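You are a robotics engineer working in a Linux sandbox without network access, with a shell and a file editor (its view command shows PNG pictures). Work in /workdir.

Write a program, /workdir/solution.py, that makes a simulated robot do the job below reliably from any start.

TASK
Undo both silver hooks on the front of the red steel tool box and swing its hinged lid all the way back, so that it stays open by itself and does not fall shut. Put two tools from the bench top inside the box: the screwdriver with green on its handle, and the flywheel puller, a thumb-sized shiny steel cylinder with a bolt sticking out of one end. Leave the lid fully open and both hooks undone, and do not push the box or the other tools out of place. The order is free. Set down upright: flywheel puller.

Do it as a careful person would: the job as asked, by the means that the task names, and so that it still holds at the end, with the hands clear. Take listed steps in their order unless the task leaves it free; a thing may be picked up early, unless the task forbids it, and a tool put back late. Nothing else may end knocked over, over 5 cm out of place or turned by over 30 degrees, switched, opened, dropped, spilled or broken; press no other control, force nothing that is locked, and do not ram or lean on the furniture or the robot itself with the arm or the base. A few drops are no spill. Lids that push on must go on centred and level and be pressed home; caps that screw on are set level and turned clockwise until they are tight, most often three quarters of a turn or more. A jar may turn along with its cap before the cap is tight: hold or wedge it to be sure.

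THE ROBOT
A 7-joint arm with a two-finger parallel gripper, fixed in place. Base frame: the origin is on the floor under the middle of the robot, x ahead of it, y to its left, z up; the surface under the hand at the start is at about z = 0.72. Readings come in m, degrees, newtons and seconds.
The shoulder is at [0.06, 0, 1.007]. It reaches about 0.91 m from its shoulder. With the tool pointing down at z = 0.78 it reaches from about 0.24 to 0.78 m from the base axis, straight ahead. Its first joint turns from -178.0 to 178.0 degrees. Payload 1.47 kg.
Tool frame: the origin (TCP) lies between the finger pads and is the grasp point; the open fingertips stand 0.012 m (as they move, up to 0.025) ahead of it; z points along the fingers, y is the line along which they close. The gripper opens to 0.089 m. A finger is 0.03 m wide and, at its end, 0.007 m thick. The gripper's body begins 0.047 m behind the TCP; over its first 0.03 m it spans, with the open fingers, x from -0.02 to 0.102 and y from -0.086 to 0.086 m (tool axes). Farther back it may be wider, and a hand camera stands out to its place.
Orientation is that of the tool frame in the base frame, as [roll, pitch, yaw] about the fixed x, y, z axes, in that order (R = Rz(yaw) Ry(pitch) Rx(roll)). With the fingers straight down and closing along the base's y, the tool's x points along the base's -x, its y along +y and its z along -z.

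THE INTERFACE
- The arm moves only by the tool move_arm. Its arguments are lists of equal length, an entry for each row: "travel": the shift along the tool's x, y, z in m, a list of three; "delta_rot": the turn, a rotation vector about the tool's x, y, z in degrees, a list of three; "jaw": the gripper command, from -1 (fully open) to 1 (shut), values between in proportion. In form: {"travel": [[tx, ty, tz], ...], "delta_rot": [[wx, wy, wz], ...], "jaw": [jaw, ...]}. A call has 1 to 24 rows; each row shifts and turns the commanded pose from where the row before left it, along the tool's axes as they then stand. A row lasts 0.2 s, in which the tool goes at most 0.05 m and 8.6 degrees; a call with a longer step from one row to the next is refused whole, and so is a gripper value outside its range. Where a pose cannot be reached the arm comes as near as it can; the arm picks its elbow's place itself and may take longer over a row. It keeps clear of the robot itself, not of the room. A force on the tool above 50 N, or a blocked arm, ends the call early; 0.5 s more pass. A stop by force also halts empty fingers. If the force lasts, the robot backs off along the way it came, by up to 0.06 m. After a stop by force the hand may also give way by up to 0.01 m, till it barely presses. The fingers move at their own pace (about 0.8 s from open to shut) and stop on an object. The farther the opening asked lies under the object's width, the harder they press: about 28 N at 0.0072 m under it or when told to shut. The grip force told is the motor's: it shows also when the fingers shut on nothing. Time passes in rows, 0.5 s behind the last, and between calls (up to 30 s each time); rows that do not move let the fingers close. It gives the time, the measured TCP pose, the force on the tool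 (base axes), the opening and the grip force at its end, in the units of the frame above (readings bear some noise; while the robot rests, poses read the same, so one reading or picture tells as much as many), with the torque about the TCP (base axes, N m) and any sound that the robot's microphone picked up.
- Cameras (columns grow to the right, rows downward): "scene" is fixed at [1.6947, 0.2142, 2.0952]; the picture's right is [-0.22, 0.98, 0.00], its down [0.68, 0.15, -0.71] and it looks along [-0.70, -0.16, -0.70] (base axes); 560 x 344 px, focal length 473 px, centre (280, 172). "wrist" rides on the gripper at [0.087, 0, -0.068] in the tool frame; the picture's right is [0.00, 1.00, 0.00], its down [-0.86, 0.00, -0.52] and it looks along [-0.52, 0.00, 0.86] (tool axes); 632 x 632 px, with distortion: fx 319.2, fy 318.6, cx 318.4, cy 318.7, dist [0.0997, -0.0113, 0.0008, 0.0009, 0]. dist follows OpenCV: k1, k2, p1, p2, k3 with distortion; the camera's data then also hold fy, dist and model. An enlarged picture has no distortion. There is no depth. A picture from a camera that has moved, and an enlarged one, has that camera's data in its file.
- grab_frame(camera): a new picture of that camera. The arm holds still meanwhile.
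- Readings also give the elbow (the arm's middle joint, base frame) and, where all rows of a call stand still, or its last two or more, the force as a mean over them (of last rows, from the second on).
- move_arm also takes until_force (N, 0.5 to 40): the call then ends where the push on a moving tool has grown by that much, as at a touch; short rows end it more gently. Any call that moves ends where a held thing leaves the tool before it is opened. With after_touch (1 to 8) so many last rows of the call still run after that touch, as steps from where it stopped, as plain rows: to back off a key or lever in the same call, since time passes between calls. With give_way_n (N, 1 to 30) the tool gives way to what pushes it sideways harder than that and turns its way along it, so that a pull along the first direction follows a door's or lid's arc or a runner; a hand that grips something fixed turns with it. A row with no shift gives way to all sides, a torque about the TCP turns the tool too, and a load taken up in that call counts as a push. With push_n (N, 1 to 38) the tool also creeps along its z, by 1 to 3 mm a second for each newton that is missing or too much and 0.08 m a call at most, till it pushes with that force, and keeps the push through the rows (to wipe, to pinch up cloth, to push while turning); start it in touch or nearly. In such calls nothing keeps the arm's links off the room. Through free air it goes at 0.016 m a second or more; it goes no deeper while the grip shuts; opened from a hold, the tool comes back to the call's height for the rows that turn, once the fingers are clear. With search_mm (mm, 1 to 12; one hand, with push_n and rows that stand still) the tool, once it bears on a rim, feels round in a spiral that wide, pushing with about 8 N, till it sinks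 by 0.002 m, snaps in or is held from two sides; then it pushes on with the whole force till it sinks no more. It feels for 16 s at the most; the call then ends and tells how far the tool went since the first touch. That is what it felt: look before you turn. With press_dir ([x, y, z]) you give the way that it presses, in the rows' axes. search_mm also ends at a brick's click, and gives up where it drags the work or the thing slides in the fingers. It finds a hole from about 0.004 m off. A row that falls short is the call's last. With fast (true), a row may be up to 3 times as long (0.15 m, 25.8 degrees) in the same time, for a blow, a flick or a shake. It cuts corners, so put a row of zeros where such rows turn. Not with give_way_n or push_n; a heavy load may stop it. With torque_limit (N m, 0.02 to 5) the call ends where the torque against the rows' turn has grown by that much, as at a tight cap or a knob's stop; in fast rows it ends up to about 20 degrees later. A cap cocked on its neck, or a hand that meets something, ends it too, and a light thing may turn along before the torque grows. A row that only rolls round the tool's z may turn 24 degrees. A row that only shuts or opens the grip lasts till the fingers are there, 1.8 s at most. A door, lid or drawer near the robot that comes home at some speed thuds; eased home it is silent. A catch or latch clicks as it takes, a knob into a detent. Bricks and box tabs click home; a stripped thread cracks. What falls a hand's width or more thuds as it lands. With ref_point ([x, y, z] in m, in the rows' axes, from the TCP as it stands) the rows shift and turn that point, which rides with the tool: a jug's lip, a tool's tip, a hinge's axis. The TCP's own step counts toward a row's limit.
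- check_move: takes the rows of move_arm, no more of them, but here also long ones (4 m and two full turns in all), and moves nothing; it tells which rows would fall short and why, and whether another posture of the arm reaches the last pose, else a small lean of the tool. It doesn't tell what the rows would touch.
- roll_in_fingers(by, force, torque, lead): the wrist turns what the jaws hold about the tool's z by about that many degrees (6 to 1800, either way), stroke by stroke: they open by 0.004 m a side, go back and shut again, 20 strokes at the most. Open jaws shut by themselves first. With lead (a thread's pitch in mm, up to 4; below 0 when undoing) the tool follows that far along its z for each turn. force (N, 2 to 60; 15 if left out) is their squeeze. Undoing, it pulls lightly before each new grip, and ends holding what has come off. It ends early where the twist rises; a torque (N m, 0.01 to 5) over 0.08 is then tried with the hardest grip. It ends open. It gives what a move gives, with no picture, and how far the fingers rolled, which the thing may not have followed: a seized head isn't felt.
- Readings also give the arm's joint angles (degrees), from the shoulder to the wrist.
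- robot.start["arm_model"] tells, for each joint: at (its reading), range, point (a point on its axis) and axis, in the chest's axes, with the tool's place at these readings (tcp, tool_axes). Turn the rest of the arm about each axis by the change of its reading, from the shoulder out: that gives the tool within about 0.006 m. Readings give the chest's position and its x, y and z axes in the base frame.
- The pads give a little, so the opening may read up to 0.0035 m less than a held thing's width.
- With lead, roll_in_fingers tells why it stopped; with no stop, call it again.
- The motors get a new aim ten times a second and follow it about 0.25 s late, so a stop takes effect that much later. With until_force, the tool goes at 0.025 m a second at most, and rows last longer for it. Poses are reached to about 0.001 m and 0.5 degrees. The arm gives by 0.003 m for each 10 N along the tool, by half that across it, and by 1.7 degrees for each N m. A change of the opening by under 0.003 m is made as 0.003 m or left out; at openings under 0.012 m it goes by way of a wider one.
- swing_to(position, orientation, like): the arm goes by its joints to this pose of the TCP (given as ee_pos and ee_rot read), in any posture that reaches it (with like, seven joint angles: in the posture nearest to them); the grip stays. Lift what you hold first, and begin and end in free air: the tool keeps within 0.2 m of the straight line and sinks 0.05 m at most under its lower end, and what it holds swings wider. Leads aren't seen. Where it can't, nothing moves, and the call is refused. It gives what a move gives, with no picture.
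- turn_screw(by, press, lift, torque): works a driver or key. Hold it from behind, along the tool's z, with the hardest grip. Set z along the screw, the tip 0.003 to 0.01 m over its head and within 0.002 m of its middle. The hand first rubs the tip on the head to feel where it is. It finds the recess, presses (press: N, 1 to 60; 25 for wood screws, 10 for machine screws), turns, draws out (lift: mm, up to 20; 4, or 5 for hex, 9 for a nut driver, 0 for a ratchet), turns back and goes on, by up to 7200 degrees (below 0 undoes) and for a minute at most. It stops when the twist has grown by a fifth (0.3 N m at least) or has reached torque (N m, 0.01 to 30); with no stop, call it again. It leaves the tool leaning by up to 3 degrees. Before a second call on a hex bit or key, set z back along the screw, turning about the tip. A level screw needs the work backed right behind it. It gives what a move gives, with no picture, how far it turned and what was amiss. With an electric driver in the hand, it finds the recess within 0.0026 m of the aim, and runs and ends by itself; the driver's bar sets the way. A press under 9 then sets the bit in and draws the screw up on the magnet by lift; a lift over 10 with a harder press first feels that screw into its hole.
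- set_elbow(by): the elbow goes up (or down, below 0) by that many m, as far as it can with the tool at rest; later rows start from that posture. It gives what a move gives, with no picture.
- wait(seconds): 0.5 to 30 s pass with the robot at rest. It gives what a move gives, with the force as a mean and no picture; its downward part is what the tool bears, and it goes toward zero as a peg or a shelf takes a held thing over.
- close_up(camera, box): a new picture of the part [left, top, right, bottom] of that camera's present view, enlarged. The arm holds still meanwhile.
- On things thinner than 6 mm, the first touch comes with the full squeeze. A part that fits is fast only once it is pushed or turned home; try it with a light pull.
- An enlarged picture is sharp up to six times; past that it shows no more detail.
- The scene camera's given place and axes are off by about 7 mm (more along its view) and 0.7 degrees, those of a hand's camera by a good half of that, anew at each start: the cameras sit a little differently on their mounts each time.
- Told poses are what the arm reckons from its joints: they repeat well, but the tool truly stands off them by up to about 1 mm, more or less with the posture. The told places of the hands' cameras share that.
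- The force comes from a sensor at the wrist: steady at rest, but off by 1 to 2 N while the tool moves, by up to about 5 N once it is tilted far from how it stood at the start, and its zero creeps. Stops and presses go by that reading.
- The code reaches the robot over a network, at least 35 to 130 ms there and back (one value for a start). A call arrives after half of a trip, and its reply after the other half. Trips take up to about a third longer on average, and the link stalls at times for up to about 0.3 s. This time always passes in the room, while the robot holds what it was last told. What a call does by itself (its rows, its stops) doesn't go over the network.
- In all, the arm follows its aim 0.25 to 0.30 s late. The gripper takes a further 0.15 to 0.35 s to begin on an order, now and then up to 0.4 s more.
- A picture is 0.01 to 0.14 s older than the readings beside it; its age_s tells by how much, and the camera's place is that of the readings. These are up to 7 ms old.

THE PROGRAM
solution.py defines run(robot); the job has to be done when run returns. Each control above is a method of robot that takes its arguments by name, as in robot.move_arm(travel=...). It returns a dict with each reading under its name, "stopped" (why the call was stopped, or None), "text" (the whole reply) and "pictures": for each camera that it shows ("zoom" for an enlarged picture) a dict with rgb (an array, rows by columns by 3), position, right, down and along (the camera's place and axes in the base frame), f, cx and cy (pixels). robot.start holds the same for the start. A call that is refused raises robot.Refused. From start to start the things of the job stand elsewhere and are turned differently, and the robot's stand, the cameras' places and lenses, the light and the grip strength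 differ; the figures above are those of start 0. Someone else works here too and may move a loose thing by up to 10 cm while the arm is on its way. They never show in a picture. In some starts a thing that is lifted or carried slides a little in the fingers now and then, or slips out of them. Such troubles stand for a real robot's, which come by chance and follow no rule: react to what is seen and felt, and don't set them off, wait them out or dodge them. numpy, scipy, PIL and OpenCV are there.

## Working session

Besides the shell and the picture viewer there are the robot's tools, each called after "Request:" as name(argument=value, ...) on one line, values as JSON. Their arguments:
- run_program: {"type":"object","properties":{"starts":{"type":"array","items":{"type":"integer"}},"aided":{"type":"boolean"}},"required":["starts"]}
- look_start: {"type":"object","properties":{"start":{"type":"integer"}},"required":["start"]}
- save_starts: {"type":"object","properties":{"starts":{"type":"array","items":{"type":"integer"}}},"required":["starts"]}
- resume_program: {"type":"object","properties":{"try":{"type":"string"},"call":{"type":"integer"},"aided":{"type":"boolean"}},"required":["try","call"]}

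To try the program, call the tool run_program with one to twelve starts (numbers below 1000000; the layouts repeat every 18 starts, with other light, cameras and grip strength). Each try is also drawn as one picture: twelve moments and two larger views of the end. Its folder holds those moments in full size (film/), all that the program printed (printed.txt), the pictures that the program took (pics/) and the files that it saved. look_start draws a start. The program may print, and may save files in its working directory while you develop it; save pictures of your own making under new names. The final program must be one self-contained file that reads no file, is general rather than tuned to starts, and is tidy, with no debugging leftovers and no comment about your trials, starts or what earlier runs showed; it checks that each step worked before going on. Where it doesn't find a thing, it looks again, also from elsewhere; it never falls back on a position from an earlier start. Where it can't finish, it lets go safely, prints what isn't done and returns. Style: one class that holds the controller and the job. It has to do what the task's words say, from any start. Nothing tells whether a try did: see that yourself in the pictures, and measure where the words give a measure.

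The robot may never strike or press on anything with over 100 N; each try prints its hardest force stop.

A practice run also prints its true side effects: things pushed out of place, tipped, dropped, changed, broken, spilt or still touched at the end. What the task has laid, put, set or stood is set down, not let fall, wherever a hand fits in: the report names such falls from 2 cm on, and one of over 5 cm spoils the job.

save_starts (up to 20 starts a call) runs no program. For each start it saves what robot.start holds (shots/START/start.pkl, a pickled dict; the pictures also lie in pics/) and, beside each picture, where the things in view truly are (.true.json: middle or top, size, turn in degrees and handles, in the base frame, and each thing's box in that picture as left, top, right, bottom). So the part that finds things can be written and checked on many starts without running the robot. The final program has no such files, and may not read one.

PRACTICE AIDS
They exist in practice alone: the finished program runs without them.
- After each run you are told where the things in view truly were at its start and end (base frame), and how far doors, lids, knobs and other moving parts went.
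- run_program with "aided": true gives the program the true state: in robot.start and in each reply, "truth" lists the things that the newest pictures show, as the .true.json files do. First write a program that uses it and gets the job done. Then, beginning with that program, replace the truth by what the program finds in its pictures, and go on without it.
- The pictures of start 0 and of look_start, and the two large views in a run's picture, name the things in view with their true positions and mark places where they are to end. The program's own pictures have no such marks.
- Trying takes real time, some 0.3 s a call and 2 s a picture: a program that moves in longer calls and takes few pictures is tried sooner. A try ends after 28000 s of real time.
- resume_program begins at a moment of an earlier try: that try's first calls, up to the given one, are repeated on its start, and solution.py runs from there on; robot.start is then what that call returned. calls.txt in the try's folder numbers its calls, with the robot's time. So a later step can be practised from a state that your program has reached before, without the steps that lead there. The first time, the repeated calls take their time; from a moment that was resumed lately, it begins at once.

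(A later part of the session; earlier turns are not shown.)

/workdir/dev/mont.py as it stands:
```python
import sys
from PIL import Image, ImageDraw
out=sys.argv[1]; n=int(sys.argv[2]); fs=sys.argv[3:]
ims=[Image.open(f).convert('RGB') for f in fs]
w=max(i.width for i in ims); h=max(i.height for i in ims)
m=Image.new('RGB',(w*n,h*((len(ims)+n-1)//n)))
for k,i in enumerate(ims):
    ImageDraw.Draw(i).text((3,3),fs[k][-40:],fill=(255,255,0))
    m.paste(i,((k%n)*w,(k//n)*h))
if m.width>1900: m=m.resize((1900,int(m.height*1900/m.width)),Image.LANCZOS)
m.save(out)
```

```bash
cd /workdir && cat dev/dbg.py && echo ------- && cat dev/summ.py && echo ------- && cat dev/show.py && echo ------- && cat dev/off.py
```

```text
# ---- development logging
import pickle, inspect
np.set_printoptions(precision=4, suppress=True, linewidth=250)
def _log(*a):
    with open('log.txt','a') as f: print(*a,file=f)
def _who():
    return '<'.join(f.function for f in inspect.stack()[2:7] if f.function not in ('w','run','<module>','_run_code','go_through','<genexpr>'))
def _wrap(name,show):
    f=getattr(ToolBoxJob,name)
    def w(self,*a,**k):
        r=f(self,*a,**k); _log(name,show(self,r,a)); return r
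    setattr(ToolBoxJob,name,w)
def _st(s,r,a):
    o=s.state; t=''
    for x in o.get('truth',[]):
        if x['name'] in ('flywheel puller','flat screwdriver'):
            p,R=s.measured(); c=R.T@(np.array(x['centre'])-p)
            if np.linalg.norm(c)<.08: t+=' INHAND %s yaw %s tilt %s'%((c*1e3).round(),x['yaw'],x['tilt'])
    return 't%.0f %s p%s h%.0f q%s f%s w%s %s %s%s [%s]'%(o['time'],r,np.array(o['ee_pos']).round(3),direction(s.axes[:,0]),np.round(o['joint angles']).astype(int).tolist(),o['ft_force'],o['width'],o.get('sound') or '',(o['stopped'] or '')[:110],t,_who())
for n in ('follow','grip','swing','raise_elbow'): _wrap(n,_st)
for n in ('see_screwdriver','see_puller','hook_angle'): _wrap(n,lambda s,r,a:str(r).replace('namespace','').replace('array','').replace('np.float64',''))
_wrap('fit_box',lambda s,r,a:'%s %s'%(s.box,(s.mount*[1e3,1e3,1e3,1,1,1]).round(1)))
_prep=ToolBoxJob.prepare; _n=[0]
def _prepare(self,pic,width):
    _n[0]+=1; pickle.dump(dict(pic=pic,width=width,truth=self.state.get('truth',[])),open('v%02d_%d.pkl'%(_n[0],_n[0]),'wb'))
    _log('VIEW',_n[0],*[(x['name'][:4],x['centre'],x['yaw'],x['tilt']) for x in self.state.get('truth',[]) if x['name'] in ('flywheel puller','flat screwdriver')])
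    return _prep(self,pic,width)
ToolBoxJob.prepare=_prepare
-------
import sys,glob,re,json,pickle
import numpy as np
for d in sorted(glob.glob('runs/'+sys.argv[1]+'*_start*')):
    s=int(d.split('start')[1]); T={}
    for f in glob.glob(f'shots/{s%18}/pics/*.true.json'):
        for t in json.load(open(f))['things']: T[t['name']]=t
    L=open(d+'/log.txt').read().splitlines(); out=[]
    for key,n in (('see_screwdriver','flat screwdriver'),('see_puller','flywheel puller')):
        c=np.array(T[n]['centre'][:2]) if n in T else np.zeros(2)
        for l in L:
            if l.startswith(key):
                m=re.search(r'place=\(\[([^\]]*)\]',l); out.append('-' if not m else '%d'%(1e3*np.linalg.norm(np.array(eval(m.group(1)))[:2]-c)))
        out.append('|')
    ev=[l[:12]+re.sub(r'.* w0\.\d* ','',l)[:70] for l in L if re.search(r'w0\.\d+ \S',l) or (' False ' in l and 'changed by as much' not in l and l.startswith(('follow','swing')))]
    print(s,' '.join(out),ev)
-------
import sys,pickle,glob,subprocess
from PIL import Image
fs=[]
for a in sys.argv[2:]:
    run,ns=a.split(':'); d=glob.glob('runs/'+run+'*')[0] if not run.isdigit() else sorted(glob.glob('runs/*_start'+run))[-1]
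    for n in ns.split(','):
        f=f'/tmp/v/{d.split("/")[1]}_{n}.png'; Image.fromarray(pickle.load(open(f'{d}/v{int(n):02d}_{n}.pkl','rb'))['pic']['rgb']).save(f); fs.append(f)
subprocess.run(['python3','dev/mont.py','/tmp/m.png',sys.argv[1]]+fs)
-------
import sys,pickle,glob,time
sys.path.insert(0,'dev')
from main import *
np.set_printoptions(precision=4,suppress=True,linewidth=170)
class R: start=pickle.load(open('shots/5/start.pkl','rb'))
def tr(d,n): return next((t for t in d['truth'] if t['name']==n),None)
def loadrun(folder):
    R.start['pictures']['wrist']['rgb']=cv2.imread(folder+'/pics/000_wrist.png')[...,::-1]
    j=ToolBoxJob(R); V={}
    for f in sorted(glob.glob(folder+'/v*.pkl')):
        d=pickle.load(open(f,'rb')); v=j.prepare(d['pic'],d['width']); v.d=d; k=f.split('_')[-1][:-4]
        V[k+'b'*(k in V)]=v
    return j,V
if __name__=='__main__':
  for s in (0,1,2,3,5,7,8,9,10,11,12,13):
    j,V=loadrun(f'runs/007_start{s}'); B=np.array(tr(V['A'].d,'tool box lid')['pivot'])-[0,-0.083,0.109]
    view=V['A']; t0=time.time()
    count,_,stats,middles=cv2.connectedComponentsWithStats(np.uint8((view.redness>0.1)&view.free))
    middle=j.on_level(view,middles[[1+stats[1:,4].argmax()]],BENCH+0.12)[0]
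    ok=j.match_box(view,[[middle[0],middle[1],a,0] for a in (-45,0,45,90)]); b1=j.box.copy()
    bar=HINGE+HANDLE+np.outer(np.linspace(-0.04,0.04,17),X)
    fb=[int(j.sample(view.silver,j.project(view,j.from_box(bar*[1,s,1]))).mean()) for s in (1,-1)]
    j.box[2]=wrap(j.box[2]+180*(fb[1]>fb[0]))
    j.fit_box([V[k] for k in 'ADCB'],True)
    e=lambda b:np.r_[(b[:2]-B[:2])*1e3,b[2:]].round(1)
    print(s,j.cast.round(2),ok,e(b1),fb,e(j.box),(j.mount*[1e3,1e3,1e3,1,1,1]).round(1),'%.1fs'%(time.time()-t0))
    out=[]
    for k in ('B','B2','O','E'):
        if k in V:
            j.match_box(V[k],[np.append(j.box[:3],l) for l in (0,100)]); out+=[k,e(j.box),round(j.cover(V[k],j.box),2),[int(j.hook_angle(V[k],s)) for s in (-1,1)]]
    print('    ',*out); out=[]
    for k in ('S0','S1','S2','S3','E'):
        if k in V:
            t=j.see_screwdriver(V[k],BENCH+.002*(k=='E')); T=tr(V[k].d,'flat screwdriver')
            out+=[k,None if t is None or T is None else np.r_[(t.place-T['centre'])[:2]*1e3,wrap(direction(t.axis)-T['yaw'])].round(1)]
    for ks,sp in ((('P0','P1','P1b'),.2),(('P1','P1b'),.13),(('P2',),.009),(('P3',),.009),(('E',),.1)):
        if ks[0] in V:
            T=np.array(tr(V[ks[0]].d,'flywheel puller')['centre']); t=j.see_puller([V[k] for k in ks],np.r_[T[:2],BENCH+.002*(ks[0]=='E')],sp,0)
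            out+=[ks[0],((t.place-T)[:2]*1e3).round(1),round(t.score,2)]
    print('    ',*out)
```

```bash
cd /workdir && cat runs/010_start808/log.txt | cut -c1-230; python3 dev/show.py 3 808:9,10,11,12,13,14,15,16,17; ls runs/010_start808
```

```text
swing t5 True p[0.5  0.25 1.15] h90 q[24, 9, 6, 76, -1, 95, -60] f[0.0, -0.3, -0.3] w0.0887   [go_elbow_up<find_box<do_job]
VIEW 1
fit_box [0.5532 0.1073 0.1233 0.    ] [0. 0. 0. 0. 0. 0.]
follow t8 True p[0.513 0.196 1.051] h125 q[19, 3, 5, 100, -1, 77, -101] f[-0.3, 0.3, 0.6] w0.0887   [go<find_box<do_job]
VIEW 2
follow t11 True p[0.593 0.198 1.02 ] h55 q[26, 18, -6, 85, 2, 77, -36] f[-0.2, 0.6, 0.0] w0.0887   [go<find_box<do_job]
VIEW 3
follow t14 True p[0.553 0.227 1.001] h90 q[26, 13, -1, 95, 0, 72, -66] f[-0.2, 0.1, 0.2] w0.0887   [go<find_box<do_job]
VIEW 4
follow t16 True p[0.553 0.248 0.96 ] h90 q[32, 22, 0, 88, -13, 77, -54] f[-0.5, 0.1, -0.2] w0.0887   [go<find_box<do_job]
VIEW 5
fit_box [0.5506 0.1087 0.2288 0.    ] [-2.  -0.3 -0.5  0.1 -0.1 -0.1]
follow t19 True p[0.55  0.249 0.96 ] h90 q[33, 22, 0, 89, -13, 78, -54] f[0.1, 0.0, -0.4] w0.0887   [go<view_box<view_front]
VIEW 6
fit_box [0.5508 0.1085 0.2704 0.    ] [-2.  -0.3 -0.5  0.1 -0.1 -0.1]
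hook_angle 3
hook_angle 0
follow t22 True p[0.639 0.246 0.92 ] h85 q[34, 27, -5, 94, -26, 53, -43] f[-0.7, 0.5, 0.4] w0.0245   [go<swing_hook<undo_hooks]
follow t25 True p[0.666 0.225 0.847] h85 q[31, 35, -6, 94, -28, 44, -42] f[-0.6, 0.6, -0.2] w0.0245   [feel<swing_hook<undo_hooks<do_job]
grip t27 0.0095 p[0.666 0.225 0.847] h85 q[31, 35, -6, 94, -28, 44, -42] f[-0.8, 0.6, 0.0] w0.0095   [swing_hook<undo_hooks<do_job]
follow t30 True p[0.702 0.225 0.804] h85 q[29, 45, -6, 84, -27, 43, -43] f[2.1, -0.9, 5.7] w0.0095   [swing_hook<undo_hooks<do_job]
follow t32 False p[0.703 0.225 0.788] h85 q[29, 46, -6, 84, -28, 41, -42] f[0.0, 0.7, 0.3] w0.0095  stopped in row 8: the force on the tool changed by as much as was asked; the commanded pose now lies on the ro [feel<swing_hook<un
grip t33 0.0216 p[0.702 0.225 0.788] h85 q[29, 46, -6, 84, -28, 41, -42] f[-0.4, 0.6, 0.1] w0.0216   [swing_hook<undo_hooks<do_job]
follow t35 True p[0.666 0.253 0.888] h85 q[32, 34, -4, 88, -27, 51, -43] f[-0.6, 0.7, 0.2] w0.0216   [go<swing_hook<undo_hooks]
follow t36 True p[0.55  0.248 0.96 ] h90 q[30, 22, 2, 89, -14, 77, -54] f[-0.3, 0.3, 0.6] w0.0884   [go<view_box<view_front]
VIEW 7
fit_box [0.5505 0.1084 0.2896 0.    ] [-2.  -0.3 -0.5  0.1 -0.1 -0.1]
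hook_angle 3
hook_angle 87
follow t39 True p[0.429 0.245 0.924] h90 q[34, 4, 6, 118, -13, 68, -45] f[0.0, 0.4, -0.5] w0.0245   [go<swing_hook<undo_hooks]
follow t43 True p[0.429 0.224 0.847] h90 q[32, 9, 5, 126, -16, 55, -43] f[-0.2, 0.3, 0.0] w0.0245   [feel<swing_hook<undo_hooks<do_job]
grip t44 0.0095 p[0.43  0.224 0.847] h90 q[32, 9, 5, 126, -16, 55, -43] f[2.7, 0.9, 0.0] w0.0095   [swing_hook<undo_hooks<do_job]
follow t47 True p[0.397 0.224 0.805] h90 q[33, 10, 6, 133, -18, 48, -38] f[-0.2, -0.8, 4.6] w0.0095   [swing_hook<undo_hooks<do_job]
follow t49 False p[0.398 0.225 0.79 ] h90 q[33, 12, 6, 133, -18, 46, -37] f[-0.2, 0.4, 0.1] w0.0095  stopped in row 7: the force on the tool changed by as much as was asked; the commanded pose now lies on the ro [feel<swing_hook<u
grip t50 0.0216 p[0.396 0.224 0.79 ] h90 q[33, 12, 6, 133, -18, 46, -37] f[-0.3, 0.1, -0.2] w0.0216   [swing_hook<undo_hooks<do_job]
follow t52 True p[0.396 0.252 0.897] h90 q[34, 3, 8, 124, -13, 64, -41] f[-0.1, 0.2, 0.0] w0.0216   [go<swing_hook<undo_hooks]
follow t53 True p[0.549 0.248 0.96 ] h90 q[28, 22, 4, 89, -14, 78, -54] f[-0.7, 0.2, -0.6] w0.0887   [go<view_box<view_front]
VIEW 8
fit_box [0.5506 0.1083 0.3097 0.    ] [-2.  -0.3 -0.5  0.1 -0.1 -0.1]
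hook_angle 87
hook_angle 84
follow t57 True p[0.551 0.128 0.979] h0 q[22, 7, -7, 107, 1, 66, 14] f[-0.6, 0.1, -0.4] w0.0399   [go<swing_lid<open_lid]
follow t61 True p[0.55  0.128 0.899] h0 q[21, 11, -7, 115, 2, 54, 13] f[-0.3, 0.4, -0.2] w0.0399   [feel<swing_lid<open_lid<do_job]
grip t62 0.0095 p[0.55  0.129 0.899] h0 q[21, 11, -7, 115, 2, 54, 13] f[-0.2, 2.9, -0.1] w0.0095   [swing_lid<open_lid<do_job]
follow t68 True p[ 0.55  -0.056  0.927] h0 q[-17, 33, -17, 97, 59, 103, -50] f[-4.6, -1.3, -1.9] w0.0095   [swing_lid<open_lid<do_job]
follow t69 True p[ 0.55  -0.061  0.922] h0 q[-19, 36, -16, 94, 60, 106, -52] f[-6.4, 2.4, 3.5] w0.0095   [swing_lid<open_lid<do_job]
grip t71 0.0313 p[ 0.55  -0.061  0.922] h0 q[-19, 36, -16, 94, 60, 106, -52] f[-0.5, -0.4, 0.0] w0.0313   [swing_lid<open_lid<do_job]
follow t74 True p[ 0.552 -0.12   1.101] h0 q[5, 6, -21, 88, 2, 86, -16] f[-0.2, 0.4, -0.2] w0.0313   [swing_lid<open_lid<do_job]
follow t77 True p[0.551 0.138 1.1  ] h90 q[19, 7, -3, 87, 0, 86, -75] f[-0.5, -0.1, -0.4] w0.0887   [go<view_box<view_top]
VIEW 9
fit_box [ 0.5499  0.1079  0.3209 99.5941] [-2.  -0.3 -0.5  0.1 -0.1 -0.1]
follow t82 True p[ 0.454 -0.291  1.08 ] h90 q[-8, 3, -30, 96, 1, 82, -128] f[0.0, 0.2, -0.4] w0.0887   [glide<travel<survey]
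raise_elbow t83 None p[ 0.454 -0.291  1.08 ] h90 q[-8, 3, -30, 96, 1, 82, -128] f[0.0, 0.2, -0.4] w0.0887   [survey<pick_screwdriver<do_job]
VIEW 10
see_screwdriver (place=([ 0.3242, -0.367 ,  0.731 ]), axis=([ 0.7083, -0.7059,  0.    ]))
follow t89 True p[ 0.295 -0.339  0.951] h-45 q[-19, -12, -34, 130, -8, 60, -4] f[-0.1, 0.1, 0.1] w0.0887   [glide<pick_screwdriver<do_job]
raise_elbow t90 None p[ 0.295 -0.339  0.951] h-45 q[-19, -12, -34, 130, -8, 60, -4] f[0.0, 0.0, -0.1] w0.0887   [pick_screwdriver<do_job]
VIEW 11
see_screwdriver (place=([ 0.3249, -0.3681,  0.731 ]), axis=([ 0.6878, -0.7259,  0.    ]))
follow t92 True p[ 0.295 -0.339  0.821] h-45 q[-19, 4, -36, 140, 4, 37, -13] f[-0.2, 0.0, 0.0] w0.05   [go<pick_screwdriver<do_job]
VIEW 12
see_screwdriver (place=([ 0.3254, -0.3687,  0.731 ]), axis=([ 0.689 , -0.7248,  0.    ]))
follow t94 True p[ 0.297 -0.339  0.791] h-46 q[-20, 10, -35, 140, 11, 32, -16] f[-0.1, 0.5, -0.3] w0.05   [go<pick_screwdriver<do_job]
follow t96 True p[ 0.297 -0.338  0.748] h-46 q[-23, 18, -29, 140, 20, 26, -23] f[-0.1, 0.1, 0.0] w0.05   [feel<pick_screwdriver<do_job]
grip t98 0.0228 p[ 0.297 -0.338  0.748] h-46 q[-23, 18, -29, 140, 20, 26, -23] f[-0.3, 0.0, 0.1] w0.0228   [close_on<pick_screwdriver<do_job]
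follow t99 True p[ 0.296 -0.338  0.848] h-46 q[-17, 0, -38, 139, 0, 42, -8] f[0.0, 0.1, -1.4] w0.0228   [go<put_in_box<do_job]
follow t101 True p[ 0.297 -0.338  1.08 ] h-46 q[-18, -15, -32, 112, -8, 82, -1] f[-0.1, 0.5, -1.5] w0.0228   [travel<put_in_box<do_job]
follow t104 True p[0.577 0.108 1.079] h0 q[9, 10, 3, 86, -1, 84, 12] f[0.3, 0.2, -1.1] w0.0228   [glide<travel<put_in_box]
follow t106 True p[0.578 0.108 0.881] h0 q[9, 16, 3, 111, -1, 52, 12] f[0.1, 0.7, -0.2] w0.0228   [go<travel<put_in_box]
swing t107 True p[0.577 0.108 0.881] h0 q[23, 16, -12, 111, 4, 53, 9] f[-0.4, 0.6, -1.3] w0.0228   [lead_elbow_off_lid<put_in_box<do_job]
swing t108 True p[0.577 0.108 0.881] h0 q[40, 19, -31, 110, 12, 54, 3] f[-0.3, 0.5, -1.1] w0.0228   [lead_elbow_off_lid<put_in_box<do_job]
swing t109 True p[0.577 0.108 0.881] h0 q[48, 21, -40, 110, 16, 55, 0] f[-0.8, 0.3, -1.4] w0.0228   [lead_elbow_off_lid<put_in_box<do_job]
follow t111 True p[0.578 0.108 0.781] h0 q[44, 32, -34, 114, 26, 42, -6] f[0.2, 0.2, -1.2] w0.0228   [go<put_in_box<do_job]
follow t113 False p[0.578 0.108 0.752] h0 q[42, 35, -32, 114, 29, 39, -8] f[-1.0, 0.0, 1.4] w0.0228  stopped in row 11: the force on the tool changed by as much as was asked; the commanded pose now lies on the r [feel<put_in_box<d
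grip t114 0.0355 p[0.578 0.108 0.752] h0 q[42, 35, -32, 114, 29, 39, -8] f[0.0, 0.1, -0.3] w0.0355   [put_in_box<do_job]
follow t116 True p[0.578 0.108 0.891] h0 q[47, 20, -39, 110, 15, 55, 1] f[-0.1, -0.1, -0.5] w0.0355   [go<put_in_box<do_job]
follow t118 True p[0.577 0.108 1.1  ] h0 q[48, 14, -43, 82, 9, 88, 5] f[-0.3, 0.2, -0.2] w0.0355   [go<put_in_box<do_job]
swing t120 True p[0.55  0.138 1.1  ] h90 q[18, 7, -3, 87, 0, 86, -75] f[-0.2, 0.6, 0.1] w0.0355   [go_elbow_up<put_in_box<do_job]
follow t122 True p[0.55  0.137 1.1  ] h90 q[18, 7, -3, 87, 0, 86, -75] f[-0.1, 0.5, -0.1] w0.0887   [go<view_box<view_top]
VIEW 13
fit_box [ 0.5499  0.1081  0.2677 99.7885] [-2.  -0.3 -0.5  0.1 -0.1 -0.1]
see_screwdriver (place=([0.6168, 0.1078, 0.733 ]), axis=([ 1.    , -0.0022,  0.    ]))
follow t127 True p[ 0.453 -0.291  1.078] h90 q[-8, 2, -30, 96, 1, 82, -128] f[0.1, 0.3, 0.1] w0.0887   [glide<travel<survey]
raise_elbow t128 None p[ 0.453 -0.291  1.079] h90 q[-8, 2, -30, 96, 1, 82, -128] f[0.0, 0.3, 0.1] w0.0887   [survey<pick_puller<do_job]
VIEW 14
follow t131 True p[ 0.57  -0.193  1.08 ] h125 q[-3, 15, -21, 80, 5, 86, -149] f[-0.3, 0.3, 0.2] w0.0887   [glide<travel<survey]
raise_elbow t132 None p[ 0.571 -0.194  1.08 ] h125 q[-3, 15, -21, 80, 5, 86, -149] f[0.1, 0.1, -0.1] w0.0887   [survey<pick_puller<do_job]
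VIEW 15
follow t136 True p[ 0.493 -0.351  1.08 ] h45 q[-13, 19, -34, 77, 11, 87, -91] f[-0.4, 0.2, 0.1] w0.0887   [glide<travel<survey]
raise_elbow t137 None p[ 0.493 -0.351  1.08 ] h45 q[-13, 19, -34, 77, 11, 87, -91] f[-0.3, 0.2, 0.0] w0.0887   [survey<pick_puller<do_job]
VIEW 16
see_puller (place=([ 0.6728, -0.2554,  0.72  ]), axis=([0., 0., 1.]), score=(0.26094400297629194))
follow t146 True p[ 0.666 -0.263  0.931] h-135 q[3, 51, -50, 62, 37, 82, 95] f[-0.1, 0.3, 0.1] w0.0887   [glide<pick_puller<do_job]
raise_elbow t147 None p[ 0.666 -0.264  0.931] h-135 q[-14, 42, -15, 64, 11, 75, 106] f[0.3, -0.2, -0.3] w0.0887   [pick_puller<do_job]
VIEW 17
follow t150 True p[ 0.663 -0.256  0.93 ] h-180 q[-9, 42, -24, 66, 16, 75, 149] f[-0.2, 0.2, 0.1] w0.0887   [glide<pick_puller<do_job]
raise_elbow t151 None p[ 0.663 -0.255  0.93 ] h-180 q[-20, 40, -5, 67, 4, 74, 155] f[0.3, 0.1, 0.0] w0.0887   [pick_puller<do_job]
VIEW 18
see_puller (place=([ 0.6733, -0.2569,  0.72  ]), axis=([0., 0., 1.]), score=(0.4179561945162664))
follow t154 True p[ 0.674 -0.258  0.836] h-180 q[-19, 47, -6, 71, 5, 63, 154] f[-0.2, 0.1, 0.2] w0.0547   [go<pick_puller<do_job]
VIEW 19
see_puller (place=([ 0.6723, -0.2564,  0.72  ]), axis=([0., 0., 1.]), score=(0.4383543958474636))
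follow t156 True p[ 0.672 -0.256  0.83 ] h-180 q[-19, 47, -6, 72, 5, 62, 154] f[-0.1, 0.0, 0.2] w0.0547   [go<pick_puller<do_job]
follow t160 True p[ 0.672 -0.256  0.758] h-180 q[-19, 53, -6, 74, 6, 54, 154] f[-0.1, 0.3, -0.2] w0.0547   [feel<pick_puller<do_job]
grip t162 0.0269 p[ 0.672 -0.256  0.758] h-180 q[-19, 53, -6, 74, 6, 54, 154] f[-0.4, 1.0, 0.1] w0.0269   [close_on<pick_puller<do_job]
follow t163 True p[ 0.672 -0.256  0.858] h-180 q[-19, 45, -6, 70, 4, 65, 155] f[0.3, -0.3, -1.5] w0.0269   [go<put_in_box<do_job]
follow t165 True p[ 0.579 -0.221  1.08 ] h-180 q[-17, 18, -8, 75, 3, 86, 155] f[0.0, 0.3, -1.5] w0.0269   [travel<put_in_box<do_job]
follow t171 True p[0.492 0.108 1.079] h0 q[3, -7, 11, 106, 1, 81, 13] f[-0.1, 0.3, -1.8] w0.0269   [glide<travel<put_in_box]
follow t172 True p[0.492 0.108 0.889] h0 q[3, 1, 11, 129, -1, 50, 14] f[-0.4, -0.1, -1.1] w0.0269   [go<travel<put_in_box]
swing t174 True p[0.492 0.108 0.89 ] h0 q[3, 1, 11, 129, -1, 50, 14] f[-0.1, 0.0, -1.8] w0.0269   [lead_elbow_off_lid<put_in_box<do_job]
swing t175 True p[0.492 0.108 0.89 ] h0 q[3, 1, 11, 129, -1, 50, 14] f[-0.1, 0.0, -1.9] w0.0269   [lead_elbow_off_lid<put_in_box<do_job]
swing t176 True p[0.492 0.108 0.89 ] h0 q[3, 1, 11, 129, -1, 50, 14] f[-0.2, -0.1, -1.9] w0.0269   [lead_elbow_off_lid<put_in_box<do_job]
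swing t177 True p[0.492 0.108 0.89 ] h0 q[3, 1, 11, 129, -1, 50, 14] f[-0.2, 0.1, -1.9] w0.0269   [lead_elbow_off_lid<put_in_box<do_job]
swing t178 True p[0.492 0.108 0.89 ] h0 q[3, 1, 11, 129, -1, 50, 14] f[-0.2, 0.1, -1.9] w0.0269   [lead_elbow_off_lid<put_in_box<do_job]
swing t179 True p[0.492 0.108 0.89 ] h0 q[3, 1, 11, 129, -1, 50, 14] f[-0.2, 0.0, -1.9] w0.0269   [lead_elbow_off_lid<put_in_box<do_job]
swing t180 True p[0.492 0.108 0.89 ] h0 q[3, 1, 11, 129, -1, 50, 14] f[-0.1, 0.3, -1.9] w0.0269   [lead_elbow_off_lid<put_in_box<do_job]
swing t182 True p[0.492 0.108 0.89 ] h0 q[3, 1, 11, 129, -1, 50, 14] f[-0.1, 0.2, -1.8] w0.0269   [lead_elbow_off_lid<put_in_box<do_job]
follow t183 True p[0.492 0.109 0.79 ] h0 q[4, 13, 10, 134, -4, 33, 16] f[-0.1, 1.0, -1.8] w0.0269   [go<put_in_box<do_job]
follow t185 False p[0.492 0.108 0.761] h1 q[4, 17, 9, 134, -5, 28, 17] f[-0.1, 0.1, -1.6] w0.0269  stopped in row 10: the force on the tool changed by as much as was asked; the commanded pose now lies on the r [feel<put_in_box<do_
grip t187 0.0399 p[0.492 0.108 0.761] h1 q[4, 17, 9, 134, -5, 28, 17] f[-0.2, 0.0, 0.3] w0.0399   [put_in_box<do_job]
follow t188 True p[0.492 0.108 0.901] h1 q[3, 0, 11, 129, 0, 51, 13] f[0.1, -0.1, -0.1] w0.0399   [go<put_in_box<do_job]
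follow t190 True p[0.492 0.109 1.1  ] h1 q[3, -6, 10, 102, 1, 84, 12] f[0.0, 0.4, -0.5] w0.0399   [go<put_in_box<do_job]
swing t192 True p[0.55  0.138 1.1  ] h90 q[14, 7, 2, 87, 0, 86, -74] f[0.0, 0.3, -0.7] w0.0399   [go_elbow_up<put_in_box<do_job]
follow t194 True p[0.55  0.138 1.1  ] h90 q[14, 7, 2, 87, 0, 86, -74] f[0.0, 0.4, 0.0] w0.0887   [go<view_box<view_top]
VIEW 20
fit_box [ 0.55    0.1082  0.3133 99.7505] [-2.  -0.3 -0.5  0.1 -0.1 -0.1]
follow t196 True p[0.489 0.088 1.08 ] h50 q[12, -8, 0, 107, 0, 80, -39] f[0.1, 0.0, -0.3] w0.0887   [go<do_job]
VIEW 21
follow t200 True p[0.611 0.088 1.08 ] h130 q[8, 17, 1, 77, 0, 86, -121] f[-0.1, 0.2, -0.1] w0.0887   [go<do_job]
VIEW 22
see_puller (place=([0.488 , 0.1062, 0.722 ]), axis=([0., 0., 1.]), score=(0.4618124848913201))
follow t204 True p[0.549 0.249 0.96 ] h90 q[30, 22, 3, 89, -14, 78, -54] f[0.1, 0.1, 0.1] w0.0887   [go<view_box<view_front]
VIEW 23
fit_box [  0.5506   0.1083   0.3823 101.0896] [-2.  -0.3 -0.5  0.1 -0.1 -0.1]
hook_angle 87
hook_angle 87
calls.txt
film
film.png
log.txt
pics
printed.txt
solution.py
v01_1.pkl
v02_2.pkl
v03_3.pkl
v04_4.pkl
v05_5.pkl
v06_6.pkl
v07_7.pkl
v08_8.pkl
v09_9.pkl
v10_10.pkl
v11_11.pkl
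v12_12.pkl
v13_13.pkl
v14_14.pkl
v15_15.pkl
v16_16.pkl
v17_17.pkl
v18_18.pkl
v19_19.pkl
v20_20.pkl
v21_21.pkl
v22_22.pkl
v23_23.pkl
```

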